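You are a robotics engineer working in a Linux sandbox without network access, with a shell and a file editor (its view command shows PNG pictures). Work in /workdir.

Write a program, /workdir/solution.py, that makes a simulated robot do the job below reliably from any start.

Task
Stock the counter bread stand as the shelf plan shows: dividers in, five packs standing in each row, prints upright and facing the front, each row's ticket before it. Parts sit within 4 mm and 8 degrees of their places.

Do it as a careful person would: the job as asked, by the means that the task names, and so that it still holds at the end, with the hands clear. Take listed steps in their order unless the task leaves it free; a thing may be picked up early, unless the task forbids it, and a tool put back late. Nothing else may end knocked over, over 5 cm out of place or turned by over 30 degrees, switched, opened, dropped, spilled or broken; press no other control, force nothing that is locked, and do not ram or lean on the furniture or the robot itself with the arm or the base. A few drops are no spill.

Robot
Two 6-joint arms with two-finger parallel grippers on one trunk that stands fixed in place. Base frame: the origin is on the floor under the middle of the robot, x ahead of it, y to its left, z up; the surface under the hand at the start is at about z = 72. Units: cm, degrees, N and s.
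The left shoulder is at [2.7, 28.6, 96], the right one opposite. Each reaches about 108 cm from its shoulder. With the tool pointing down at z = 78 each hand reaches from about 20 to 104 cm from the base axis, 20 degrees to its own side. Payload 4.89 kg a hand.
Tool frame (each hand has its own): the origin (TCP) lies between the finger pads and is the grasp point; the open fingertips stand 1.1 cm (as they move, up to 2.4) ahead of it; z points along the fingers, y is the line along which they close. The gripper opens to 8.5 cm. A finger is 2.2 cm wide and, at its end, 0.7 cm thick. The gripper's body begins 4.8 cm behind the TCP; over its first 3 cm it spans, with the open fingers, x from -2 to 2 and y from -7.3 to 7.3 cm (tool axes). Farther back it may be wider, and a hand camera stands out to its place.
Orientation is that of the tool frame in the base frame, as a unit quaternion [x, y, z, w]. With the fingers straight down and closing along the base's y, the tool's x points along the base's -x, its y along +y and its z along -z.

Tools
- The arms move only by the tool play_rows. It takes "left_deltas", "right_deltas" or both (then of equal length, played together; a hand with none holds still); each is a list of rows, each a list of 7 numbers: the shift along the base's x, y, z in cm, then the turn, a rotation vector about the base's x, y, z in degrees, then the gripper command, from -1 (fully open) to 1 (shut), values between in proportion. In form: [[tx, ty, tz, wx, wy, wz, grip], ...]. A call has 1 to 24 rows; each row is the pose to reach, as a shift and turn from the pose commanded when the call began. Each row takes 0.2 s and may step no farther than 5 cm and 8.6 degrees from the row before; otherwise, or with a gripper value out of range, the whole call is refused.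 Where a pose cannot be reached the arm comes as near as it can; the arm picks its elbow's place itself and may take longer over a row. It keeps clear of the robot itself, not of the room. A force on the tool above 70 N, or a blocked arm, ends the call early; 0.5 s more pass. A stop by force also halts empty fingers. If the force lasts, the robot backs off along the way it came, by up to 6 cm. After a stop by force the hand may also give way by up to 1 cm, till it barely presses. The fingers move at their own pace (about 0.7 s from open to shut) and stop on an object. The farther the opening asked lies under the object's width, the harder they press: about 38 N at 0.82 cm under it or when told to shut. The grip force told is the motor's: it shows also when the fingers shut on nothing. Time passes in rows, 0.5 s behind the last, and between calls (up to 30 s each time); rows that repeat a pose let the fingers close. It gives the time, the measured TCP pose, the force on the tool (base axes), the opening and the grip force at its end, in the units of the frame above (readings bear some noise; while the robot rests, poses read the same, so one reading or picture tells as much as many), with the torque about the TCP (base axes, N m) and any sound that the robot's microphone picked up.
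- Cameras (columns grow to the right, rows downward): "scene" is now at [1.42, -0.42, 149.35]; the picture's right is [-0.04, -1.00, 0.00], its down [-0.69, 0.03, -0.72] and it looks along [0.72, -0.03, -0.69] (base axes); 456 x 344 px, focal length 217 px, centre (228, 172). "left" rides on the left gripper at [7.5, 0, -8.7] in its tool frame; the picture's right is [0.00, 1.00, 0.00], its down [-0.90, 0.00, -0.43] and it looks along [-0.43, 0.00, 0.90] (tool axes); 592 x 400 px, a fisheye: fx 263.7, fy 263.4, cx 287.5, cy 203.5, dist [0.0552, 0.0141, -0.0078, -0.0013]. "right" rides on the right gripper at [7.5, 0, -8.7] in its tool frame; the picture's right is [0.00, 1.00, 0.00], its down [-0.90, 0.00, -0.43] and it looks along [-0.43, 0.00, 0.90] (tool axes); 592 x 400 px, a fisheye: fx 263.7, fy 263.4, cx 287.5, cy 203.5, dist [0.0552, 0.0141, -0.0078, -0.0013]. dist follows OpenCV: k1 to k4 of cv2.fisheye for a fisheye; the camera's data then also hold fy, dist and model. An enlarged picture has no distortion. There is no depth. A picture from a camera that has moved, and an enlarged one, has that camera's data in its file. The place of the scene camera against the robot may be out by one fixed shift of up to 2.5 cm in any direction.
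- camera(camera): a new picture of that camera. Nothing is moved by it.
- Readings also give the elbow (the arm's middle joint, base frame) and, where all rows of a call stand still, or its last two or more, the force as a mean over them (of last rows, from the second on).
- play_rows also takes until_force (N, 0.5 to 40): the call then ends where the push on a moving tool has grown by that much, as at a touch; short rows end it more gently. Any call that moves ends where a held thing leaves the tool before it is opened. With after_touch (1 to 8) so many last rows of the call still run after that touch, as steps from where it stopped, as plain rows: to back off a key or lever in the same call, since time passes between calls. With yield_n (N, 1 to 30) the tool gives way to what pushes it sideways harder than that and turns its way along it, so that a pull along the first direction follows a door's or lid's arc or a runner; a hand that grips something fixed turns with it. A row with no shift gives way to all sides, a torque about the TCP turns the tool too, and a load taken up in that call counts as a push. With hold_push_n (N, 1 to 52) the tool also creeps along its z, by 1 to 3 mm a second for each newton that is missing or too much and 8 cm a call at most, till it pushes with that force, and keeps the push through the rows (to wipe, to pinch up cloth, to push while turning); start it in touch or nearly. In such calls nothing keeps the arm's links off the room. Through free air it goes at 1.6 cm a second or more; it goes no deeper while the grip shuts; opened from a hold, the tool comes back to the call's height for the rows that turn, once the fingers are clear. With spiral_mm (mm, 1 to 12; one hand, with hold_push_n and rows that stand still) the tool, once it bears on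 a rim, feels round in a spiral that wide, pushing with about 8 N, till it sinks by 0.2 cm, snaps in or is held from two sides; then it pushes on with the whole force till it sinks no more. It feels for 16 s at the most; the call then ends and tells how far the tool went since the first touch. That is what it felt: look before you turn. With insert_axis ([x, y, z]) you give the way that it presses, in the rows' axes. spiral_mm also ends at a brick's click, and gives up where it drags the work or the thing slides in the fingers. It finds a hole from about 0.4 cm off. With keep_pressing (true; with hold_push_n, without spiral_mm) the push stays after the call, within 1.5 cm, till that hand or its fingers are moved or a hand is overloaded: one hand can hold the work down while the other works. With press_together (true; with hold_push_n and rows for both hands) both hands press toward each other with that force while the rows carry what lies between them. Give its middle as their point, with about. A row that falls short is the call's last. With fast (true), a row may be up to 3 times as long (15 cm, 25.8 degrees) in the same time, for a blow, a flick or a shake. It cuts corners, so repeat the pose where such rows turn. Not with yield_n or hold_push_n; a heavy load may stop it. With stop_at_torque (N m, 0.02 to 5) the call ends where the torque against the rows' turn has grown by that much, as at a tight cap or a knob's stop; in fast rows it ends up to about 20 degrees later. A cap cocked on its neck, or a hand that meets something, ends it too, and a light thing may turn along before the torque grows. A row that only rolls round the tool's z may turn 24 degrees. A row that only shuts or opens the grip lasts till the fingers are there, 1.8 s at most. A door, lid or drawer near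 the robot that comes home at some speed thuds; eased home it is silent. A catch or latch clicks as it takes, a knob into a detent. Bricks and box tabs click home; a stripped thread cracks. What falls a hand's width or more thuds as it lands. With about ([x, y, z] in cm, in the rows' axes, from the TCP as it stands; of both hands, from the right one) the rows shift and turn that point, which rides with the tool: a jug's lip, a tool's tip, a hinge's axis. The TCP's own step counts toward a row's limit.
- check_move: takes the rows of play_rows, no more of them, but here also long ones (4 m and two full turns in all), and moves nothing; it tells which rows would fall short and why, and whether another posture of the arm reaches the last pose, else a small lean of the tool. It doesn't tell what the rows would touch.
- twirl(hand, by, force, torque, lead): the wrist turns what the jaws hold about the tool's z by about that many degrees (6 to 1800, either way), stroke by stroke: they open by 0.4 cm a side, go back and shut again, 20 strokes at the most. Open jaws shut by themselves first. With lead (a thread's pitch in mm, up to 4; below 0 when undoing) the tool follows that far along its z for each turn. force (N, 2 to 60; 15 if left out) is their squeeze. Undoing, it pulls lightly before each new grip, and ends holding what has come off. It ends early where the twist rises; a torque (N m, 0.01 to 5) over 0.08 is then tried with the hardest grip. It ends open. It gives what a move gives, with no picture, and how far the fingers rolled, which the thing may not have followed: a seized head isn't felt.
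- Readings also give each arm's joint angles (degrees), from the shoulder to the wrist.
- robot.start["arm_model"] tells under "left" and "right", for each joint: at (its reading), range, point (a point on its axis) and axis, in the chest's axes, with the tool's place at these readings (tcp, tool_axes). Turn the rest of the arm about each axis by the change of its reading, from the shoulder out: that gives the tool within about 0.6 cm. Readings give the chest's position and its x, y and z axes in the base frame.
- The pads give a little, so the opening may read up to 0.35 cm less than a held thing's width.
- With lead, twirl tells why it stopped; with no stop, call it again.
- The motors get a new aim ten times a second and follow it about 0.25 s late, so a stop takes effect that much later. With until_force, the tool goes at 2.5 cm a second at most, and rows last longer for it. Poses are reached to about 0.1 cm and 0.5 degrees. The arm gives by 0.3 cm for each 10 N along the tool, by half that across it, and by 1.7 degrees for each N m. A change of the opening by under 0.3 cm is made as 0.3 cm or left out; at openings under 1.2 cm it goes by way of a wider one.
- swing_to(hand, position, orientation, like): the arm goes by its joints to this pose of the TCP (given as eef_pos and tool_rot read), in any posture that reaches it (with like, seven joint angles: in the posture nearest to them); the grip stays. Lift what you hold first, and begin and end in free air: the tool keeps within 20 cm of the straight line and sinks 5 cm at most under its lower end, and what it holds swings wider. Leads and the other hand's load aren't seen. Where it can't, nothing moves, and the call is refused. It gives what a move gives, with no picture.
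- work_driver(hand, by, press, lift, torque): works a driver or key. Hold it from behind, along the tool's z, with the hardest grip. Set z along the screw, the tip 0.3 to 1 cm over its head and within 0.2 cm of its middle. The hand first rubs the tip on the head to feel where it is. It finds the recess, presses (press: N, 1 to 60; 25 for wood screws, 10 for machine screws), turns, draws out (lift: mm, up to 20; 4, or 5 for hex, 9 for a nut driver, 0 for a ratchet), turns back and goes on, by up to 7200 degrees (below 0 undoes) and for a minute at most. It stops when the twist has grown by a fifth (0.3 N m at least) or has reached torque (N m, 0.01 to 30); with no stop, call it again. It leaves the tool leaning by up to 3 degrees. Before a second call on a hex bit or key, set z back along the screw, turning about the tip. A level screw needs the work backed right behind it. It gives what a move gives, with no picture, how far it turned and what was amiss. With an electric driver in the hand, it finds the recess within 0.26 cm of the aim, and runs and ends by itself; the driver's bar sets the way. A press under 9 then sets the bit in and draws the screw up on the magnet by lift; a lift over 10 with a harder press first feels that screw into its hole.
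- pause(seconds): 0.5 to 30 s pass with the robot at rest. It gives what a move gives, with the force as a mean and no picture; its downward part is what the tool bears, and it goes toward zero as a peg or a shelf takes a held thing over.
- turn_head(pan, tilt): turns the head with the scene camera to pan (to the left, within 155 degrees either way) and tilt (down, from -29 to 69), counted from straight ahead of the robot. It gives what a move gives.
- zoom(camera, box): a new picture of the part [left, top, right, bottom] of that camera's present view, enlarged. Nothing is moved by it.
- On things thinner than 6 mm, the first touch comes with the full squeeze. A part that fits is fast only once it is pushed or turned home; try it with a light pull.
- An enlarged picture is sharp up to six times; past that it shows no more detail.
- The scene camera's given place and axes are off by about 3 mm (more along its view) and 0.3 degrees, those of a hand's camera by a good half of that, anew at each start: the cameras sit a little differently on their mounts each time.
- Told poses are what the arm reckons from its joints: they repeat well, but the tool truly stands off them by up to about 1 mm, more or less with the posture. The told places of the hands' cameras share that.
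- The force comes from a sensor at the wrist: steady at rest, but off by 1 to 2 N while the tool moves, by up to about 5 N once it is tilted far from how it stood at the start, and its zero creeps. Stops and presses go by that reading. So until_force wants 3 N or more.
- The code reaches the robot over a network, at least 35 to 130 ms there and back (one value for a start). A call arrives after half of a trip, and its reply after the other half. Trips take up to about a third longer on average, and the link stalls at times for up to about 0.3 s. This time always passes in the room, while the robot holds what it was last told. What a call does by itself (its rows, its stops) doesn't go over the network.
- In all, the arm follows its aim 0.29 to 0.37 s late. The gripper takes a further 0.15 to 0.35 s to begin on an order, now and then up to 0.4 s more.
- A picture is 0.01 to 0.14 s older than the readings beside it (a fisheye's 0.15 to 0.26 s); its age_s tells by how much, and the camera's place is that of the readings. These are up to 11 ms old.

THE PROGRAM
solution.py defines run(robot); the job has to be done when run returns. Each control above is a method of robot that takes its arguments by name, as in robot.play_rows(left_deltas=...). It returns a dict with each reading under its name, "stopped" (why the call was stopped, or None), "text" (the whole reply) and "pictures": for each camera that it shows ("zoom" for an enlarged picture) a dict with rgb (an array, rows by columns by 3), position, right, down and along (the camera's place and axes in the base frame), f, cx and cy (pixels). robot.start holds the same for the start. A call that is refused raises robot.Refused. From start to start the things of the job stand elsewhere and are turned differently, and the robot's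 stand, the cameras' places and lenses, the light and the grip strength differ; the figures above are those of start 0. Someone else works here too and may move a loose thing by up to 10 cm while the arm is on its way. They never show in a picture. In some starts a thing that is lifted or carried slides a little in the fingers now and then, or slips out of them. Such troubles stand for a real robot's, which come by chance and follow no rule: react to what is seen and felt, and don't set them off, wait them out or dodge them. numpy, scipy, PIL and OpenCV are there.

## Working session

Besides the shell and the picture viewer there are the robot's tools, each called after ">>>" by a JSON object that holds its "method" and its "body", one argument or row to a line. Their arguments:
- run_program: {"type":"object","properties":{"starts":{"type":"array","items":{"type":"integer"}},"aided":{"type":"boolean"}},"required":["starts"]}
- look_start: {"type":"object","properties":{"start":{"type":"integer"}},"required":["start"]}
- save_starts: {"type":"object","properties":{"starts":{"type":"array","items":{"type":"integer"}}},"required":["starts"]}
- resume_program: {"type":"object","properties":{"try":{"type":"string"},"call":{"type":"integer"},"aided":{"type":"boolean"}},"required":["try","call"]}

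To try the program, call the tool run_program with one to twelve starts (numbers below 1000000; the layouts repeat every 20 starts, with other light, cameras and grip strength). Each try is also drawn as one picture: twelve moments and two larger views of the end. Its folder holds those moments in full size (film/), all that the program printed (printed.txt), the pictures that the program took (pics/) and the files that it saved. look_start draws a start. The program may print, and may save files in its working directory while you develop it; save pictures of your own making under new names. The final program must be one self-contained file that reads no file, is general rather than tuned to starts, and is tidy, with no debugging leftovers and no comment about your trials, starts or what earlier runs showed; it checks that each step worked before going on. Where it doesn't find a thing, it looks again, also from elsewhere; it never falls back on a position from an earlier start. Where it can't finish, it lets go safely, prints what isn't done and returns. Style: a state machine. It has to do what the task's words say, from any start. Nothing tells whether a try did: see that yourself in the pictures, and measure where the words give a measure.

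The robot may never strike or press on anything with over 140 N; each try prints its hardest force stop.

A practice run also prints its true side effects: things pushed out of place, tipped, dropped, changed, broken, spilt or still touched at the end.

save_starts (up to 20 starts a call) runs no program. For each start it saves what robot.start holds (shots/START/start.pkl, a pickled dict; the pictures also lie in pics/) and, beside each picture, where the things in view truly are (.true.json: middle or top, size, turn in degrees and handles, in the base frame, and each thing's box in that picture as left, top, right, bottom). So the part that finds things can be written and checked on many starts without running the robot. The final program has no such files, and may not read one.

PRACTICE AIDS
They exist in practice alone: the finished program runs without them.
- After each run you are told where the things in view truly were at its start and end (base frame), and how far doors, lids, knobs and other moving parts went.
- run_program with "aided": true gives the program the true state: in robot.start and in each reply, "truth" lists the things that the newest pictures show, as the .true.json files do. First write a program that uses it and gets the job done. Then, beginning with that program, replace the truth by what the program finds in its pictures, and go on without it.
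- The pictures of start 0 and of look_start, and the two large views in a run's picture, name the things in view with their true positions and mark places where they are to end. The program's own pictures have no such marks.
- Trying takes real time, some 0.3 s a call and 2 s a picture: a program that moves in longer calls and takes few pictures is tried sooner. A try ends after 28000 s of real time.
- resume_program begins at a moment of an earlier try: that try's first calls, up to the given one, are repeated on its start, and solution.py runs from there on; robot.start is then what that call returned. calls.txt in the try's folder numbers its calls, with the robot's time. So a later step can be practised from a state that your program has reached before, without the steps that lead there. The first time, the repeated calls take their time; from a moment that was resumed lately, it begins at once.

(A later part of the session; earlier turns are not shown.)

```bash
cd /workdir/dev; cat src/c_vision.py src/d_hand.py
```

```text
# ---------------------------------------------------------------- finding shapes in pictures

class View:
    """An undistorted picture, its camera's pose, and the boxes (pose, low, high) that hide things in it."""

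    def __init__(self, picture, white, correction, screens=()):
        self.pose = frame(picture["right"], picture["along"], picture["position"]) @ correction
        self.focal, self.centre = picture["f"], np.array([picture["cx"], picture["cy"]]) - 0.5
        self.colour = cv2.GaussianBlur((picture["rgb"] / white).astype(np.float32), (0, 0), 0.8)
        self.size = np.array(self.colour.shape[1::-1])
        self.screens = list(screens)
        self.tints, self.masks = {}, {}

    @property
    def eye(self):
        return self.pose[:3, 3]

    def project(self, points):
        local = (np.asarray(points) - self.eye) @ self.pose[:3, :3]
        return self.focal * local[..., :2] / np.maximum(local[..., 2:], 1.0) + self.centre

    def onto(self, pixels, height):
        """Where the rays through the pixels meet a level plane."""
        rays = (np.asarray(pixels) - self.centre) / self.focal @ self.pose[:3, :2].T + self.pose[:3, 2]
        return self.eye + rays * (height - self.eye[2]) / np.minimum(rays[..., 2:], -1e-3)

    def shows(self, points, screens=()):
        pixels = self.project(points)
        shown = np.all((pixels > 3) & (pixels < self.size - 4), axis=1) & ((points - self.eye) @ self.pose[:3, 2] > 1)
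        for pose, low, high in [*self.screens, *screens]:
            eye = apply(inverse(pose), self.eye)
            shares = (np.array([low, high]) - eye)[:, None] / (apply(inverse(pose), points) - eye + 1e-9)
            entry, leave = shares.min(0).max(1), shares.max(0).min(1)
            shown &= (entry > np.minimum(leave, 1)) | (leave < 0)
        return shown

    def tint(self, paint):
        if paint not in self.tints:
            self.tints[paint] = tint(paint, self.colour)
        return self.tints[paint]

    def mask(self, paint):
        if paint not in self.masks:
            self.masks[paint] = np.clip(5 * self.tint(paint) - 2.5, 0, 1)
        return self.masks[paint]

    def painted(self, paint, points):
        """The share of the points that look painted."""
        return float(sample(self.mask(paint), self.project(points)[None]).mean())

    def draw(self, shape, pose):
        """The shape as a small black and white picture, and the pixel at its top left."""
        pixels = np.clip(self.project(apply(pose, shape.starts)), -self.size, 2 * self.size)
        corner = np.clip(pixels.min(0), 0, self.size).astype(int) - 6
        canvas = np.zeros((np.clip(pixels.max(0), 0, self.size).astype(int) + 7 - corner)[::-1], np.uint8)
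        for index in np.flatnonzero(shape.facing(apply(inverse(pose), self.eye))):
            cv2.fillConvexPoly(canvas, (16 * (pixels[shape.owners == index] - corner)).astype(np.int32), 1, shift=4)
        return canvas, corner

    def cover(self, shape, pose):
        """The shape as a black and white picture of the view's size."""
        drawn, corner = self.draw(shape, pose)
        return cv2.warpAffine(drawn, np.column_stack([np.eye(2), corner]), self.size.tolist())

    def spots(self, paint, height, cell):
        """Places on the counter, one to a cell of that size, where the paint shows at that height."""
        points = self.onto(np.argwhere(self.mask(paint)[::2, ::2] > 0.5)[:, ::-1] * 2, height)
        points = points[on_counter(points)]
        points = points[self.shows(points)]
        _, cells, counts = np.unique(np.round(points[:, :2] / cell), axis=0, return_inverse=True, return_counts=True)
        return [points[cells.ravel() == index].mean(0) for index in np.argsort(-counts) if counts[index] >= 5]


def on_counter(points):
    return (np.abs(points[..., 0] - 80) < 42) & (np.abs(points[..., 1]) < 80)


def sample(image, pixels):
    return cv2.remap(image, pixels.astype(np.float32), None, cv2.INTER_LINEAR, borderMode=cv2.BORDER_REPLICATE)


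class Outline:
    """Points on a shape's visible outline, each paired with the nearest edge of its paint in a view."""

    def __init__(self, shape, pose, view, reach, screens=()):
        starts, ends = shape.contour(apply(inverse(pose), view.eye))
        runs = view.project(apply(pose, ends)) - view.project(apply(pose, starts))
        counts = np.clip(np.round(np.linalg.norm(runs, axis=1) / 4), shape.points, 60).astype(int)
        edge = np.repeat(np.arange(len(counts)), counts)
        shares = (np.arange(len(edge)) - (np.cumsum(counts) - counts)[edge] + 0.5) / counts[edge]
        points = starts[edge] + shares[:, None] * (ends - starts)[edge]
        normals = unit(runs[edge, ::-1] * [-1, 1])
        pixels = view.project(apply(pose, points))
        canvas, corner = view.draw(shape, pose)
        beside = np.clip(np.round(pixels + 2.2 * normals - corner), 0, np.array(canvas.shape[::-1]) - 1).astype(int)
        kept = view.shows(apply(pose, points), screens) & (canvas[beside[:, 1], beside[:, 0]] == 0)
        self.view, self.count = view, int(kept.sum())
        points, pixels, normals = points[kept], pixels[kept], normals[kept]
        offsets = self.edge_offsets(shape.paint, pixels, normals, reach) if self.count else np.zeros(0)
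        found = np.isfinite(offsets)
        self.points, self.normals = points[found], normals[found]
        self.edges = pixels[found] + offsets[found, None] * self.normals

    def edge_offsets(self, paint, pixels, normals, reach):
        """How far out the paint ends at each pixel, or NaN."""
        steps = np.arange(-reach - 2, reach + 3)
        lines = pixels[:, None] + steps[:, None] * normals[:, None]
        colour, painted = sample(self.view.colour, lines), sample(self.view.tint(paint), lines)
        contrast = np.linalg.norm(colour[:, 2:] - colour[:, :-2], axis=2)
        drop = painted[:, :-4] - painted[:, 4:]
        before, peak, after = contrast[:, :-2], contrast[:, 1:-1], contrast[:, 2:]
        merit = np.where((drop > 0.3) & (peak >= before) & (peak > after) & (peak > 0.03),
                         drop * np.sqrt(peak) / (1 + (steps[2:-2] / reach) ** 2), 0)
        best = np.arange(len(merit)), merit.argmax(1)
        between = 0.5 * (before - after)[best] / np.minimum((before - 2 * peak + after)[best], -1e-6)
        return np.where(merit[best] > 0, steps[2:-2][best[1]] + between, np.nan)

    def misses(self, pose):
        return np.sum((self.view.project(apply(pose, self.points)) - self.edges) * self.normals, axis=1)


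Fit = collections.namedtuple("Fit", "pose share")


def fit(shapes, views, guess, spread, screens=(), reaches=(12, 8, 5, 3), hinge=0.0):
    """Lays a shape's outline on the edges in the views, and tells what share of it was found.

    spread says how far the guess may be off along and about its levelled axes, which lie at the hinge's height."""
    pivot = levelled(guess @ shift(z=hinge))
    rest, spread, offset = inverse(pivot) @ guess, np.maximum(spread, 1e-3), np.zeros(6)

    def misses(vector):
        return np.concatenate([outline.misses(pivot @ twist(vector) @ rest) for outline in outlines])

    for reach in reaches:
        outlines = [Outline(shape, pivot @ twist(offset) @ rest, view, reach, screens)
                    for shape in shapes for view in views]
        for _ in range(3):
            miss = misses(offset)
            slopes = np.column_stack([(misses(offset + 0.01 * axis) - miss) / 0.01 for axis in np.eye(6)])
            weighted = slopes.T / ((reach / 3) ** 2 + miss ** 2) / 4
            offset -= np.linalg.solve(weighted @ slopes + np.diag(spread ** -2), weighted @ miss + offset / spread ** 2)
    found = np.sum(1 / (1 + (1.5 * misses(offset) / reaches[-1]) ** 4))
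    return Fit(pivot @ twist(offset) @ rest, found / (sum(outline.count for outline in outlines) + 3))


def slide(shape, view, guess, radius):
    """Shifts a guess sideways, by up to the radius, to where the shape best covers its paint."""
    drawn, corner = view.draw(shape, guess)
    if drawn.sum() < 12:
        return Fit(guess, 0.0)
    rim = cv2.dilate(drawn, np.ones((9, 9), np.uint8)) - drawn
    stencil = (drawn / drawn.sum() - 0.7 * rim / max(rim.sum(), 1)).astype(np.float32)
    middle = apply(guess, shape.middles.mean(0))
    reach = int(radius * view.focal / np.linalg.norm(middle - view.eye)) + 1
    area = cv2.warpAffine(view.mask(shape.paint), np.column_stack([np.eye(2), reach - corner]),
                          (drawn.shape[1] + 2 * reach, drawn.shape[0] + 2 * reach), flags=cv2.INTER_NEAREST)
    _, cover, _, where = cv2.minMaxLoc(cv2.matchTemplate(area, stencil, cv2.TM_CCORR))
    moved = view.onto(view.project(middle) + where - reach, middle[2])
    return Fit(shift(*(moved - middle)) @ guess, cover)


def best_first(fits):
    return sorted(fits, key=lambda found: -found.share)


def search(shapes, view, guesses, radius, spread, tries=12, plausible=lambda pose: True):
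    """Fits the shapes from the most promising guesses; the best fit comes first."""
    chosen = []
    for pose, cover in best_first(slide(shapes[0], view, guess, radius) for guess in guesses):
        if cover < 0.25 or len(chosen) == tries:
            break
        if plausible(pose) and not any(near(pose, other, 1.0, 5) for other in chosen):
            chosen.append(pose)
    fits = (fit(shapes, [view], pose, spread) for pose in chosen)
    return best_first(found for found in fits if plausible(found.pose))


def headed_all_ways(spots, posture, step):
    """Guesses that put the origin of a posture at each spot."""
    return [shift(*spot) @ turn(z=angle) @ posture for spot in spots for angle in range(0, 360, step)]


# ---------------------------------------------------------------- finding a part in any posture

def evidence(view, skin, known):
    """For each shape of a skin, the log odds that a pixel shows its paint and not just anything in the view.

    Pixels that are hidden, or that a known part (skin, pose) accounts for, tell nothing."""
    tones = np.log(view.colour + 0.05) @ np.array([[1, 0, 0], [-1, 1, 1], [0, -1, 0]], np.float32)
    cell = np.array([0.03, 0.03, 0.1])
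    cells = tuple(np.clip(tones / cell + 40, 0, 79).astype(int).transpose(2, 0, 1))
    counts = np.zeros((80, 80, 80))
    np.add.at(counts, cells, 1)
    usual = ndimage.gaussian_filter(counts, 1)[cells] / counts.sum() / cell.prod()
    grid = np.stack(np.meshgrid(*(np.arange(2, size, 4) for size in view.size)), axis=-1)
    shown = view.shows(view.onto(grid, TABLE_Z + 3).reshape(-1, 3)).reshape(grid.shape[:2])
    shown = cv2.resize(shown.astype(np.float32), view.size.tolist())
    odds = []
    for shape in skin:
        tone, spread = np.array(TONES[shape.paint], np.float32)
        likely = sum(share * np.exp(-0.5 * np.sum(((tones - tone * (faded, faded, 1)) / spread) ** 2, axis=2))
                     for faded, share in ((1, 0.65), (0.7, 0.25), (0.45, 0.1))) / (2.5 * spread).prod()
        taken = [view.cover(other, pose) for others, pose in known for other in others if other.paint == shape.paint]
        most = np.where(cv2.dilate(sum(taken, np.zeros(shown.shape)), np.ones((15, 15))) > 0, 0, 3.5)
        odds.append(shown * np.minimum(np.log(0.2 + 0.8 * likely / usual), most).astype(np.float32))
    return odds


def likeness(skin, views, odds, poses):
    """The evidence for each pose, added up over the visible area of the skin. Film shows only where it is edge-on."""
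    total = np.zeros(len(poses))
    for view, maps in zip(views, odds):
        local = (inverse(view.pose)[:3] @ poses).astype(np.float32)
        sight = -np.einsum("nij,ni->nj", local[..., :3], unit(local[..., 3]))
        for shape, image in zip(skin, maps):
            points = local[..., :3] @ shape.middles.T.astype(np.float32) + local[..., 3:]
            pixels = view.focal * (points[:, :2] / points[:, 2:]).transpose(0, 2, 1) + view.centre
            seen = sight @ shape.areas.T
            if shape.paint == "film":
                seen = 0.35 * np.linalg.norm(shape.areas, axis=1) - np.abs(seen)
            total += np.sum(sample(image, pixels) * np.maximum(seen, 0), axis=1)
    return total / len(views)


def locate(skin, views, guesses, known=()):
    """The pose that the views speak for most, bred from the guesses; it is none of the known ones."""
    def rated(poses):
        places = poses[:, :3, 3]
        free = np.all([np.linalg.norm(places - pose[:3, 3], axis=1) > 3 for _, pose in known], axis=0)
        lowest = places[:, 2] + np.min(poses[:, 2, :3] @ surface.T, axis=1)
        return np.where(free, likeness(skin, views, odds, poses) - 20 * np.maximum(TABLE_Z - 0.2 - lowest, 0), -100)

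    chance, poses = np.random.default_rng(0), np.array(guesses)
    surface = np.concatenate([shape.middles for shape in skin])
    sharp = [evidence(view, skin, known) for view in views]
    for blur, stride, kept, brood in ((7, 1.0, 500, 12), (4, 0.6, 150, 16), (2.5, 0.3, 30, 30), (2, 0.1, 6, 100)):
        odds = [[cv2.GaussianBlur(image, (0, 0), blur) for image in maps] for maps in sharp]
        poses = poses[np.argsort(-rated(poses))]
        _, firsts = np.unique(np.round(poses[:, :3, [1, 3]] / (stride, 3 * stride)), axis=0, return_index=True)
        poses = poses[np.sort(firsts)[:kept]]
        for _ in range(7):
            changes = [np.eye(4), turn(x=180), turn(y=180), turn(z=180),
                       *map(twist, chance.normal(0, stride, (brood - 4, 6)) * [0.6, 0.6, 0.6, 10, 18, 10])]
            offspring = poses[:, None] @ np.array(changes)
            scores = rated(offspring.reshape(-1, 4, 4)).reshape(len(poses), -1)
            poses = offspring[np.arange(len(poses)), scores.argmax(1)]
    return Fit(poses[scores.max(1).argmax()], scores.max())


def woodwork(views, spot):
    """Points in the low cartons and racks round a spot."""
    tops = filled(shift(*spot[:2], TABLE_Z + 2.2), (-13, -13, -0.1), (13, 13, 0.1))
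    votes = 0
    for view in views:
        wooden = cv2.morphologyEx(view.tint("wood"), cv2.MORPH_CLOSE, np.ones((9, 9), np.uint8))
        votes += np.where(sample(wooden, view.project(tops)[None])[0] > 0.3, 1, -1) * view.shows(tops)
    return np.concatenate([tops[votes > 0] - depth * UP for depth in (0, 0.5, 1, 1.5, 2)])


def strewn(spot, radius, count=30000):
    """Poses in all postures round a spot."""
    chance, poses = np.random.default_rng(0), np.tile(np.eye(4), (count, 1, 1))
    poses[:, :3, :3] = Rotation.from_quat(chance.normal(size=(count, 4))).as_matrix()
    poses[:, :2, 3] = spot[:2] + chance.normal(0, radius / 2, (count, 2))
    poses[:, 2, 3] = spot[2] + chance.uniform(-3, 6, count)
    return poses


# ---------------------------------------------------------------- arms and hands

FULL_OPENING = 8.5
SOFT_SQUEEZE = 5.3
GIVE = 0.09    # how far a held divider yields sideways to each newton
FINGERS_DOWN = frame([-1, 0, 0], [0, 0, -1])
CAMERA_ON_TOOL = frame([0, 1, 0], [-0.43, 0, 0.903], [7.5, 0, -8.7])
TRAVEL_Z = TABLE_Z + 18.0


def tip_reach(opening):
    """How far the fingertips stand ahead of the TCP."""
    return float(np.interp(opening, [0, 2, 3.5, 5, 6.5, 8.5], [2.38, 2.36, 2.25, 2.03, 1.72, 1.1]))


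def gripper_boxes(tool, opening):
    """Boxes (pose, low, high) round the fingers, their links and the palm."""
    tip, half = tip_reach(opening), opening / 2
    finger = [((-1.2, half - 0.1, tip - 4.0), (1.2, half + 1.4, tip + 0.1)),
              ((-1.6, half + 0.1, tip - 6.0), (1.6, half + 3.3, tip - 3.9)),
              ((-2.0, min(half, 0.6 + half / 2), -8.5), (2.0, 6.8, tip - 5.3))]
    return ([(tool @ turn(z=angle), low, high) for angle in (0, 180) for low, high in finger]
            + [(tool, (-3.2, -4.0, -14.0), (3.2, 4.0, -6.0))])


def hand_boxes(tool, opening):
    """The gripper's boxes, and one round its camera."""
    return [*gripper_boxes(tool, opening), (tool, (3.2, -2.4, -12.2), (10.4, 2.4, -7.8))]


def gripper_corners(opening):
    """Outer points of the knuckles, the camera, the box opposite it and the wrist, in the tool's axes."""
    spans = [((-1.5, 1.5), opening / 2 + 3.2, (tip_reach(opening) - 4.35,)), ((-2.0, 2.0), 6.75, (-7.3,)),
             ((6.4, 9.9), 1.9, (-8.3, -11.6)), ((-5.4,), 1.7, (-8.4, -12.2)), ((-4.0, 4.0), 4.0, (-14, -20, -28))]
    return np.array([(x, y, z) for xs, half, zs in spans for x in xs for y in (-half, half) for z in zs])


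def filled(pose, low, high):
    """Points all through a box, some half a centimetre apart."""
    steps = [np.linspace(start + 0.1, end - 0.1, int(2 * (end - start)) + 1) for start, end in zip(low, high)]
    return apply(pose, np.stack(np.meshgrid(*steps), axis=-1).reshape(-1, 3))


def count_inside(points, boxes):
    count = 0
    for pose, low, high in boxes:
        local = (points - pose[:3, 3]) @ pose[:3, :3]
        count += np.all((local > low) & (local < high), axis=-1).sum()
    return count


class Arm:
    """Closed-form kinematics of one arm in its elbow-up posture; the left mirrors the right."""

    def __init__(self, model, chest):
        points, axes = np.array(model["point"]), np.array(model["axis"])
        self.mirror = np.array([1.0, np.sign(axes[0][2]), 1.0])
        self.base = points[0] + chest
        self.upper = np.linalg.norm(np.cross(points[3] - points[1], axes[1]))
        self.fore = np.linalg.norm(np.cross(points[4] - points[3], axes[1]))
        self.offset = abs((points[5] - points[0]) @ axes[1])
        self.wrist = abs((points[6] - points[5]) @ axes[5])
        self.tool = abs((model["tcp"] - points[5]) @ axes[6])

    def solve(self, tool):
        """Angles that fix the tool's orientation (pan, pitch, swing, roll), and the reach to spare."""
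        x_axis, z_axis = tool[:3, 0] * self.mirror, tool[:3, 2] * self.mirror
        wrist = (tool[:3, 3] - self.base) * self.mirror - self.tool * z_axis
        radius = np.sqrt(max(wrist[0] ** 2 + wrist[1] ** 2 - self.offset ** 2, 1.0))
        pan = np.arctan2(wrist[1], wrist[0]) - np.arctan2(self.offset, radius)
        back = turn(z=-np.degrees(pan))[:3, :3]
        x_axis, z_axis = back @ x_axis, back @ z_axis
        pitch = np.arctan2(-z_axis[0], -z_axis[2])
        link = np.array([np.cos(pitch), 0, -np.sin(pitch)])
        roll = np.arctan2(z_axis @ np.cross(x_axis, link), -link @ x_axis)
        stretch = np.hypot(radius - self.wrist * link[0], wrist[2] - self.wrist * link[2])
        angles = np.degrees([pan, pitch, np.arccos(np.clip(z_axis[1], -1, 1)), roll])
        return angles, min(self.upper + self.fore - stretch, stretch - 22.0)

    def spare(self, *tools):
        """How much farther than these poses the arm could reach; below 0 if it can't take them without unwinding."""
        angles, left_over = zip(*map(self.solve, tools))
        within = np.all(np.abs(np.subtract(angles, (0, 0, 90, 0))) < (75, 180, 70, 170))
        return min(left_over) if within and np.ptp(angles, axis=0).max() < 180 else -1.0

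    def orientation(self, angles):
        pan, pitch, swing, roll = angles
        axes = (turn(z=pan) @ turn(y=pitch) @ turn(x=-swing) @ turn(y=roll))[:3, :3]
        return frame(-axes[:, 0] * self.mirror, axes[:, 1] * self.mirror)


class Link:
    """The robot, with its newest readings kept at hand."""

    def __init__(self, robot):
        self.robot = robot
        self.readings = dict(robot.start)

    def call(self, control, **arguments):
        reply = getattr(self.robot, control)(**arguments)
        self.readings.update(reply)
        return reply


class Hand:
    """One arm with its gripper. Moves return why they were stopped, or None."""

    def __init__(self, link, side):
        self.link, self.side = link, side
        self.arm = Arm(link.readings["arm_model"][side], np.array(link.readings["chest position"]))
        self.asked, self.trims = self.opening, collections.defaultdict(float)
        self.rest = shift(38, 1.24 * self.arm.base[1], TABLE_Z + 32) @ FINGERS_DOWN
        self.tall_things = []

    def reading(self, name):
        return self.link.readings[f"{self.side}_{name}"]

    @property
    def pose(self):
        pose = shift(*self.reading("eef_pos"))
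        pose[:3, :3] = Rotation.from_quat(self.reading("tool_rot")).as_matrix()
        return pose

    @property
    def opening(self):
        return self.reading("opening")

    @property
    def squeeze(self):
        return self.reading("grasp_force")

    @property
    def force(self):
        return np.array(self.reading("wrist_force"))

    def play(self, poses, opening=None, **options):
        """Plays one row for each pose, in as few calls as it takes."""
        if opening is not None:
            self.asked = opening
        grip = float(np.clip(1 - 2 * self.asked / FULL_OPENING, -1, 1))
        origin = self.pose
        for first in range(0, len(poses), 24):
            batch = poses[first:first + 24]
            rows = [[*(pose[:3, 3] - origin[:3, 3]).tolist(), *untwist(pose @ inverse(origin))[3:].tolist(), grip]
                    for pose in batch]
            reply = self.link.call("play_rows", **{f"{self.side}_deltas": rows}, **options)
            stopped = reply["stopped"] or next((name for name in reply if "out of reach" in name), None)
            if stopped:
                return stopped
            origin = batch[-1]
        return None

    def line(self, start, end, step):
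        """Poses on a straight line, with the wrist turning the way that its joints allow."""
        first, last = self.arm.solve(start)[0], self.arm.solve(end)[0]
        distance, angle = apart(start, end)
        count = int(max(1, np.ceil(distance / step), np.ceil(angle / 8)))
        while True:
            poses = [shift(*(start[:3, 3] + share * (end[:3, 3] - start[:3, 3])))
                     @ self.arm.orientation(first + share * (last - first))
                     for share in np.linspace(0, 1, count + 1)]
            if all(apart(a, b)[1] < 8.3 for a, b in zip(poses, poses[1:])):
                return poses[1:]
            count += 1 + count // 8

    def follow(self, legs, opening=None, **options):
        """Goes through the legs, each a goal pose and the length of a row on the way there."""
        poses, start = [], self.pose
        for end, step in legs:
            poses += self.line(start, end, step)
            start = end
        return self.play(poses + poses[-1:] * 2, opening, **options)

    def go(self, goal, step=3.0, opening=None, **options):
        return self.follow([(goal, step)], opening, **options)

    def feel(self, goal, step):
        """Goes gently toward the goal till it gets no farther, as one stop may be noise. Gives the way that is left."""
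        left = np.inf
        while self.go(goal, step, until_force=3):
            before, left = left, apart(self.pose, goal)[0]
            if left > before - 0.06:
                return left
        return 0.0

    def passes(self, tool):
        """Whether the hand, with a part in it, keeps off the tall things."""
        load = [(x, y, 6.5) for x in (-6, 6) for y in (-3, 3)]
        return not count_inside(apply(tool, [*gripper_corners(FULL_OPENING), *load]), self.tall_things)

    def travel(self, goal, opening=None):
        """Goes up, across and down, over the low things and round the tall ones."""
        ends = [shift(z=max(TRAVEL_Z - pose[2, 3], 0)) @ pose for pose in (self.pose, goal)]
        way = ends
        for back in (8, 16):
            if not all(self.passes(pose) for a, b in zip(way, way[1:]) for pose in self.line(a, b, 2.0)[1:-2]):
                way = [ends[0], *(shift(x=-back) @ end for end in ends if end[0, 3] > 80), ends[1]]
        stopped = self.follow([(way[0], 2.5), *((pose, 4.5) for pose in way[1:]), (goal, 2.5)], opening)
        if not stopped and not near(self.pose, goal, 0.5, 1.5):
            stopped = self.go(goal)
        return stopped

    def grip(self, opening):
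        return self.play([self.pose], opening)

    def close(self, grip):
        """Shuts on a hard part. A soft one is pinched, and the squeeze that this gives trims the next pinch."""
        trim = self.trims[grip.width]
        for _ in range(6 if grip.soft else 0):
            stopped = self.grip(grip.ask + trim)
            if not stopped and self.opening < grip.width + 0.15 and self.squeeze < 12:
                trim += (self.squeeze - SOFT_SQUEEZE) / 45
                if abs(self.squeeze - SOFT_SQUEEZE) < 1.6:
                    self.trims[grip.width] = max(trim, -0.2)
                    return
            self.grip(grip.width + 0.4)
        self.grip(grip.ask + trim)

    def holds(self, grip):
        return max(self.asked, 0.15) < self.opening < grip.width + 0.5 and self.squeeze > 0.7

    def park(self):
        if apart(self.pose, self.rest)[0] > 2:
            return self.travel(self.rest)
        return None

    def viewpoint(self, target, distance, glance, yaw):
        """A pose from which the camera sees the target that far off the vertical, or as near to it as it can."""
        outward = unit((target - self.arm.base) * [1, 1, 0])
        for slant in range(max(glance - 38, 0), 61, 5):
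            tool = twist([0, 0, 0, *(slant * np.cross(outward, UP))]) @ turn(z=yaw) @ FINGERS_DOWN
            sight = apply(tool @ CAMERA_ON_TOOL @ turn(x=25 - min(glance, 38)), [0, 0, distance])
            tool = shift(*(target - sight)) @ tool
            if self.arm.spare(tool) > 1 and tool[2, 3] > TABLE_Z + 14 and self.passes(tool):
                return tool
        return None
```

```bash
cd /workdir/dev; cat src/e_parts.py src/f_cameras.py
```

```text
# ---------------------------------------------------------------- the kinds of part

@dataclasses.dataclass(frozen=True, eq=False)
class Grip:
    """The tool's pose in the part's axes, the part's width there, and the openings before and in the hold."""

    pose: np.ndarray
    width: float
    ajar: float
    ask: float
    cost: float = 0.0
    soft: bool = False


def grip_pose(tip, width, yaw, tilt):
    """The tool coming from above with its fingertips at a point of the part, tilted in the plane of its pads."""
    return shift(*tip) @ turn(z=yaw) @ FINGERS_DOWN @ turn(y=tilt) @ shift(z=-tip_reach(width))


FINGERTIPS = [Grip(grip_pose((0, 0, 0), 0, yaw, tilt), 0.0, 0.0, 0.0) for yaw in (-90, 90) for tilt in (0, -25, 25)]


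def distinct(fits, least, distance):
    """The poses of the fits that are good enough, without those that repeat a better one."""
    poses = []
    for pose, share in best_first(fits):
        if share >= least and all(apart(pose, other)[0] > distance for other in poses):
            poses.append(pose)
    return poses


class Part:
    """What the kinds of part have in common. Each kind gives:

    half: half its size; shapes: its outlines as it stands; skin: its paints on all sides;
    grips: the ways to hold it for setting it down; edge_grips: the ways to take it up when it has fallen over;
    play_in_hand, play_in_seat: how far its pose may be off there;
    entry: its offset from the seat where it is still free; way_down: the offsets from there on, with their pace;
    push: the force that ends that way; probes: sideways shifts to try in turn if it catches;
    leeway: how much higher it may stop after each catch, which turns it in the fingers;
    let_go: by how much the fingers open from it; glance: how far off the vertical it is best seen."""

    skin, edge_grips, least_evidence = [], [], np.inf
    symmetries = [np.eye(4)]
    glance, least_share, leeway = 13, 0.3, 0.0

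    def fit_in_hand(self, view, guess):
        return fit(self.shapes, [view], guess, self.play_in_hand, reaches=(24, 12, 6, 4), hinge=0.8)

    def box(self, pose, margin=0.0):
        return pose, -self.half - margin, self.half + margin

    def body(self, pose):
        return filled(*self.box(pose))

    def right_way_up(self, pose, views):
        """The pose, or else one that looks nearly the same and fits the views better."""
        return pose

    def as_gripped(self, pose):
        """The pose that the part takes when the fingers close on it; what looks nearly upright or flat is so."""
        angles = roll_and_lean(pose)
        square = 90 * np.round(angles / 90)
        roll, lean = np.where(np.abs(angles - square) < (4, 10), square, angles)
        return levelled(pose) @ turn(x=roll) @ turn(y=lean)

    def as_set_down(self, seat):
        return seat

    def is_in(self, seat, pose):
        return any(near(seat @ symmetry, pose, 0.55, 8) for symmetry in self.symmetries)


def nose_down(angle, back, up):
    """A divider tipped forward about its lower back corner, and shifted."""
    return shift(10.85 + back, 0, up - 2.5) @ turn(y=-angle) @ shift(-10.85, 0, 2.5)


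class Divider(Part):
    name = "divider"
    half = np.array([10.85, 0.15, 2.5])
    shapes = [Shape("white edge", strip([(-10.8, 2.5), (10.8, 2.5)], -0.16, 0.16))]
    grips = [Grip(grip_pose((0, 0, abs(tilt) / 75 - 0.7), 0.3, yaw, tilt), 0.3, 2.5, 0.0)
             for yaw in (0, 180) for tilt in (0, -15, -30, -45)]
    play_in_hand, play_in_seat = [0, 0.05, 0, 0, 0, 0.4], [0.2, 0.3, 0.1, 0, 0.5, 1]
    entry, push, let_go = nose_down(-5.8, -1, 9), 10, 1.2
    symmetries = [np.eye(4), turn(z=180)]
    perch = nose_down(-5.8, -1, 0)
    way_down = [(nose_down(5.5, 0, 2.9), 0.15), (nose_down(0, 0, 0.9), 0.2), (shift(z=-0.3), 0.15)]
    probes = [shift(y=y) @ turn(z=4 * y) for y in (0, 0.1, -0.1, 0.2, -0.2)]

    def clues(self, view):
        """Wood that is far from all print comes first."""
        prints = [spot for paint in (*COLOURS, "yellow") for spot in view.spots(paint, TABLE_Z + 4, 4)]
        return sorted(view.spots("wood", TABLE_Z + 2, 10),
                      key=lambda spot: -min([12, *(np.linalg.norm(spot - other) for other in prints)]))[:3]

    def sightings(self, view, expected=None):
        """Top edges that stand over a wooden rack."""
        gleam = (view.mask("white edge") > 0.5).astype(np.uint8)
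        lines = cv2.HoughLinesP(gleam, 1, np.pi / 360, 50, minLineLength=60, maxLineGap=6)
        fits = []
        for line in [] if lines is None else lines.reshape(-1, 2, 2):
            ends = view.onto(line, TABLE_Z + 5.8)
            if not (on_counter(ends).all() and view.shows(ends).any()):
                continue
            guess = frame((ends[1] - ends[0]) * np.sign(ends[1, 0] - ends[0, 0] + 1e-6), UP, ends.mean(0) - 2.5 * UP)
            along = np.arange(-16, 16, 0.25)
            beside = apply(guess, [[(x, y, -1.3) for x in along] for y in (-1.0, -0.6, 0.6, 1.0)])
            wooden = along[sample(view.mask("wood"), view.project(beside)).max(0) > 0.5]
            if len(wooden) > 24 and np.ptp(wooden) < 13:
                guess = guess @ shift(x=wooden.min() + 5)
                if not any(near(guess, found.pose, 0.6, 1) for found in fits):
                    fits.append(fit(self.shapes, [view], guess, [0.5, 1, 0, 0, 0, 4], reaches=(8, 5, 3)))
        poses = distinct([found for found in fits if self.overhangs(view, found.pose)], 0.4, 2.5)
        return sorted(poses, key=lambda pose: abs(pose[1, 3]) if expected is None else apart(pose, expected)[0])

    def overhangs(self, view, pose):
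        """Whether the top edge also stands out from the bare counter, as no gap between two things does."""
        lines = apply(pose, [[(x, y, 2.5) for x in np.arange(-10.5, 10.6, 0.25)] for y in (-0.6, 0, 0.6)])
        bare = sample(view.colour, view.project(lines)).min(axis=(0, 2)) > 0.5
        gleaming = sample(view.mask("white edge"), view.project(lines))[1] > 0.5
        return np.sum(bare & gleaming & view.shows(lines[1])) > 10


def askew(yaw, lean, up):
    """A pack turned and leant about its bottom, and lifted. Turned, it is shorter than its row is wide."""
    return shift(0, -yaw / 130, up - 3.3) @ turn(z=yaw) @ turn(y=lean) @ shift(z=3.3)


CARTON_PITCH = 5.17


class Pack(Part):
    half = np.array([1.75, 5.85, 3.3])
    grips = [Grip(grip_pose((0, 0, abs(tilt) / 70 - 0.2), 3.5, yaw, tilt), 3.48, 5.3, 3.31, cost, soft=True)
             for yaw, cost in ((-90, 0), (90, 1.5)) for tilt in (0, -9, 9, -17, 17, -24, 24, -31, 31)]
    edge_grips = [Grip(turn(y=side) @ grip_pose((0, y, -1.2), 6.9, yaw, tilt), 6.9, 8.2, 6.65, soft=True)
                  for side in (-90, 90) for y in (-1.3, 1.3) for yaw in (-90, 90) for tilt in (0, -20, 20)]
    least_share, least_evidence, leeway = 0.5, 18, 0.8
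    play_in_hand, play_in_seat = [0.03, 0.06, 0.5, 0.8, 12, 0.5], [1.0, 0.4, 0.05, 1, 10, 5]
    entry, push, let_go = askew(-20, -4, 7.2), 4, 0.55
    way_down = [(askew(-20, -4, 6.9), 0.4), (askew(-20, -7, 2.9), 0.45), (askew(0, -7, 1.2), 0.25),
                (askew(0, -7, 0.5), 0.35), (askew(0, -7, -0.2), 0.15)]
    probes = [shift(x, y) for x, y in ((0, 0), (-0.2, 0), (-0.3, -0.3), (-0.3, 0.3))]

    def __init__(self, colour):
        self.name, self.colour = f"{colour} pack", colour
        self.shapes = [Shape(colour, BAND), Shape((colour, "crust"), BAND, BUN)]
        self.skin = [Shape(colour, BAND), Shape(f"{colour} seam", SEAMS), Shape("label", LABEL),
                     Shape(f"{colour} bun", uncovered(BUN, BAND + LABEL, 0.85)),
                     Shape("film", uncovered(FILM, BAND + LABEL, 0.7))]

    def clues(self, view):
        spots = view.spots(self.colour, TABLE_Z + 5.5, 8)
        return [np.mean([other for other in spots if np.linalg.norm(other - spot) < 16], axis=0) for spot in spots]

    def sightings(self, view, expected=None):
        """Standing packs; those with none in front of them come first."""
        def has_bun(pose):
            return view.painted("crust", apply(pose, [(-0.3, y, 1.2) for y in np.linspace(-2.5, 0.3, 8)])) > 0.5

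        def found_from(guesses, radius, lean, yaw):
            return search(self.shapes, view, guesses, radius, [2, 2, 0.1, 0.5, lean, yaw], 20, has_bun)

        poses = [] if expected is None else distinct(found_from([expected], 1.5, 8, 5), 0.5, 3.0)
        if not poses:
            spots = view.spots(self.colour, TABLE_Z + 5.7, 4)
            guesses = headed_all_ways(spots, shift(0.8, -2.3, -2) @ turn(y=12), 20)
            poses = distinct(found_from(guesses, 2.5, 5, 15), 0.42, 3.0)
        column = [levelled(pose) @ shift(x=CARTON_PITCH * place) @ turn(y=lean)
                  for pose in poses[:1] for place in range(-4, 2) for lean in (15, 0, 30, -15)]
        poses = distinct(found_from(poses + column, 1.5, 8, 4), 0.5, 3.0)
        return sorted(poses, key=lambda pose: sum((inverse(pose) @ other)[0, 3] < -1 for other in poses))

    def body(self, pose):
        points = super().body(np.eye(4))
        return apply(pose, points[np.sum(np.abs(points / self.half) ** 3, axis=1) < 1])

    def as_gripped(self, pose):
        """The fingers rock a leaning pack upright; one that has tipped far over they right only in part."""
        roll, lean = roll_and_lean(pose)
        if abs(lean) > 62:
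            return super().as_gripped(pose)
        rolled = levelled(pose) @ turn(x=roll if abs(roll) > 4 else 0)
        if -12 < lean < 36:
            return rolled @ shift(x=np.interp(lean, (-12, 16, 36), (0.48, -0.63, -0.1)))
        return rolled @ turn(y=np.clip(0.75 * lean, -33, 33))

    def as_set_down(self, seat):
        """Upright on the place of its bottom, which leaves room for a finger behind it."""
        return levelled(seat) @ shift(x=-3.4 * np.sin(np.radians(roll_and_lean(seat)[1])))

    def is_in(self, seat, pose):
        """Whether it stands on its place, however it leans."""
        foot = untwist(inverse(self.as_set_down(seat)) @ self.as_set_down(pose))
        return bool(np.all(np.abs([*foot[:3], *roll_and_lean(pose), foot[5]]) < (1.1, 0.9, 0.6, 8, 38, 9)))


class Ticket(Part):
    half = np.array([0.2, 2.8, 2.2])
    grips = ([Grip(grip_pose((0, 0, 0.3), 0.4, yaw, tilt), 0.4, 1.8, 0.0)
              for yaw in (-90, 90) for tilt in (0, -15, 15, -30, 30, 45)]
             + [Grip(grip_pose((0, 0, 1.0), 0, 0, tilt) @ shift(z=1.8), 5.6, 6.6, 5.3, 4)
                for tilt in (-15, -25, -35, -45)])
    edge_grips = ([Grip(turn(y=side * slant) @ grip_pose((0, 0, -0.7), 5.6, yaw, 0), 5.6, 6.8, 5.3)
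                   for side in (-1, 1) for slant in (75, 90, 120) for yaw in (0, 180)]
                  + [Grip(turn(x=side * slant) @ grip_pose((0, 0, 1.65), 0.4, yaw, 0), 0.4, 1.8, 0.0)
                     for side in (-1, 1) for slant in (90, 135) for yaw in (-90, 90)])
    least_evidence = 7
    play_in_hand, play_in_seat = [0.05, 0.25, 1, 1, 1, 1], [0.2, 0.4, 0.4, 6, 5, 1.5]
    entry, push, let_go = shift(z=2.8), 6, 0.9
    way_down = [(shift(z=2.0), 0.2), (shift(z=-0.4), 0.15)]
    probes = [shift(x, y) for x, y in ((0, 0), (0, 0.2), (0, -0.2), (0.17, 0), (-0.17, 0))]
    glance = 38

    def __init__(self, colour):
        self.name, self.colour = f"{colour} ticket", colour
        self.shapes = [Shape((colour, "yellow"), cuboid((-0.2, -2.8, -1.1), self.half), points=4),
                       Shape("yellow", plate(-2.58, 2.58, -1.1, 1.0, -0.2))]
        across = np.linspace(-2.8, 2.8, 9)
        edges = [cuboid((-0.2, y, z), (0.2, y + 1.4, z + 0.01)) for y in across[:-1:2] for z in (-2.2, 2.2)]
        self.skin = [Shape(colour, *edges, tiles(across, np.linspace(-2.2, 2.2, 7), 0.2),
                           tiles(across, (1.05, 1.6, 2.2), -0.2), tiles(across, (-2.2, -1.6, -1.05), -0.2)),
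                     Shape("yellow", tiles(0.92 * across, np.linspace(-1.05, 1.05, 4), -0.2))]

    def fit_in_hand(self, view, guess):
        """In the hand no holder hides its foot."""
        whole = Shape((self.colour, "yellow"), cuboid(-self.half, self.half), points=4)
        return fit([whole], [view], guess, self.play_in_hand, reaches=(24, 12, 6, 4), hinge=1.2)

    def right_way_up(self, pose, views):
        """Its top is where the pale lettering is."""
        view = min(views, key=lambda view: unit(apply(inverse(pose), view.eye))[0])
        lettering = [[(-0.2, y, z) for y in np.linspace(-1.2, 1.2, 13)] for z in (1.4, 1.6, 1.8)]

        def paleness(way):
            colour = sample(view.colour, view.project(apply(way, lettering)))
            return np.median(colour.min(2) / (colour.max(2) + 0.01))

        return max((pose, pose @ turn(x=180)), key=paleness)

    def clues(self, view):
        return [pose[:3, 3] for pose in self.sightings(view)] + view.spots("yellow", TABLE_Z + 3, 10)

    def sightings(self, view, expected=None):
        """The ticket with its price in view, or from any side if it is where it was expected."""
        def along(pose, x, z):
            return apply(pose, [(x, y, z) for y in np.linspace(-2.3, 2.3, 12)])

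        guesses = [] if expected is None else [expected @ turn(z=yaw) for yaw in (0, -12, 12)]
        fits = search(self.shapes, view, guesses, 1.5, [0.5, 0.5, 0.05, 0, 1.5, 4])
        if not distinct(fits, 0.5, 0):
            guesses = headed_all_ways(view.spots("yellow", TABLE_Z + 3, 4), np.eye(4), 15)
            guesses = [guess for guess in guesses if apply(inverse(guess), view.eye)[0] < -2]
            fits = [found for found in search(self.shapes, view, guesses, 2.5, [2, 2, 0.05, 0, 1, 10], tries=24)
                    if view.painted("yellow", along(found.pose, -0.2, 0.3)) > 0.3]
        fits = [found for found in fits if view.painted(self.colour, along(found.pose, -0.1, 2.1)) > 0.2]
        return distinct(fits, 0.5, 4.0)[:1]


# ---------------------------------------------------------------- cameras

CLOSE, WIDE, WIDEST = [118, 33, 458, 373], [88, 0, 488, 400], [48, 0, 528, 400]


def white_point(pictures):
    """The colour of the counter top in the pictures."""
    top = np.array([(x, y, TABLE_Z) for x in range(52, 100) for y in range(-60, 60)], float)
    views = [View(picture, 1.0, np.eye(4)) for picture in pictures]
    pixels = np.concatenate([sample(view.colour, view.project(top)[None])[0, view.shows(top)] for view in views])
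    low, high = np.percentile(pixels.min(1), [75, 92])
    return np.median(pixels[(pixels.min(1) >= low) & (pixels.min(1) <= high)], axis=0)


class HandCamera:
    """The camera on a hand. Its true seat is found from where it sees the open finger pads."""

    def __init__(self, hand):
        self.hand = hand
        self.white, self.correction = None, np.eye(4)

    def shoot(self, box):
        return self.hand.link.call("zoom", camera=self.hand.side, box=box)["pictures"]["zoom"]

    def calibrate(self):
        """Moves the open hand to its rest; the brightest of the pictures on the way leaves only the fingers dark."""
        hand, pictures, seats = self.hand, [], []
        inward = -np.sign(hand.rest[1, 3])
        for forward, yaw in ((22, 25), (10, -20), (0, 0), (5, 45), (0, -45)):
            hand.travel(shift(x=forward) @ hand.rest @ turn(z=-inward * yaw), FULL_OPENING)
            pictures.append(self.shoot(CLOSE))
            seats.append(untwist(inverse(hand.pose) @ View(pictures[-1], 1.0, np.eye(4)).pose))
            if len(pictures) < 3:
                continue
            self.white = white_point(pictures)
            blend = dict(pictures[0], rgb=np.max([picture["rgb"] for picture in pictures], axis=0))
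            view = View(blend, self.white, np.eye(4), FINGER_BACKS)
            view.pose = twist(np.mean(seats, axis=0))
            pads = fit([OPEN_PADS], [view], np.eye(4), [0.2] * 6, reaches=(18, 10, 5, 3))
            if pads.share > 0.6:
                self.correction = inverse(view.pose) @ inverse(pads.pose) @ view.pose
                return

    def true_up(self, stand):
        """Looks at the stand before and after half a turn of the wrist, and aims the camera so that both agree."""
        hand, middle, fits = self.hand, stand[:3, 3] + 4 * UP, []
        over = hand.viewpoint(middle, 27, 13, 0)
        for roll in () if over is None else (-90, 90):
            hand.travel(over @ turn(z=roll), 0.0)
            fits.append(fit([STAND, SLOTS], [self.look()], stand, [0.3, 0.3, 0.04, 0, 0, 0.6]))
        if fits and min(found.share for found in fits) > 0.6:
            sideways = (fits[1].pose - fits[0].pose)[:3, 3] @ hand.pose[:3, 1] / 2
            aim = turn(x=np.degrees(sideways / apply(inverse(hand.pose), middle)[2]))
            self.correction = inverse(CAMERA_ON_TOOL) @ aim @ CAMERA_ON_TOOL @ self.correction
            note("aim", sideways, fits[0].share, fits[1].share)

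    def look(self, box=None):
        screens = gripper_boxes(self.hand.pose, self.hand.opening) + self.hand.tall_things
        return View(self.shoot(box or WIDE), self.white, self.correction, screens)


class SceneCamera:
    """The head camera. Its views are put together from enlarged tiles."""

    ZOOM = 4

    def __init__(self, link):
        self.link = link
        self.correction = np.eye(4)

    def look(self, points, screens=()):
        whole = self.link.call("camera", camera="scene")["pictures"]["scene"]
        plain = View(whole, 1.0, self.correction)
        tile = plain.size // self.ZOOM
        pixels = np.clip(plain.project(points), 0, plain.size)
        counts = np.maximum(np.ceil(np.ptp(pixels, axis=0) / tile), 1).astype(int)
        corner = np.clip((pixels.min(0) + pixels.max(0) - counts * tile) // 2, 0, plain.size - counts * tile)
        tiles = [[self.tile(corner + tile * (column, row), tile) for column in range(counts[0])]
                 for row in range(counts[1])]
        joined = dict(tiles[0][0], rgb=np.vstack([np.hstack([each["rgb"] for each in row]) for row in tiles]))
        return View(joined, white_point([whole]), self.correction, screens)

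    def tile(self, corner, size):
        box = [int(edge) for edge in (*corner, *(corner + size))]
        return self.link.call("zoom", camera="scene", box=box)["pictures"]["zoom"]

    def calibrate(self, view, stand):
        """Shifts the camera, and this view of it, so that it sees the stand where a hand has measured it."""
        seen = fit([STAND], [view], slide(STAND, view, stand, 5).pose, [1.5, 1.5, 1.5, 0, 0, 0.3])
        if seen.share > 0.7:
            change = inverse(view.pose) @ stand @ inverse(seen.pose) @ view.pose
            self.correction, view.pose = self.correction @ change, view.pose @ change
```

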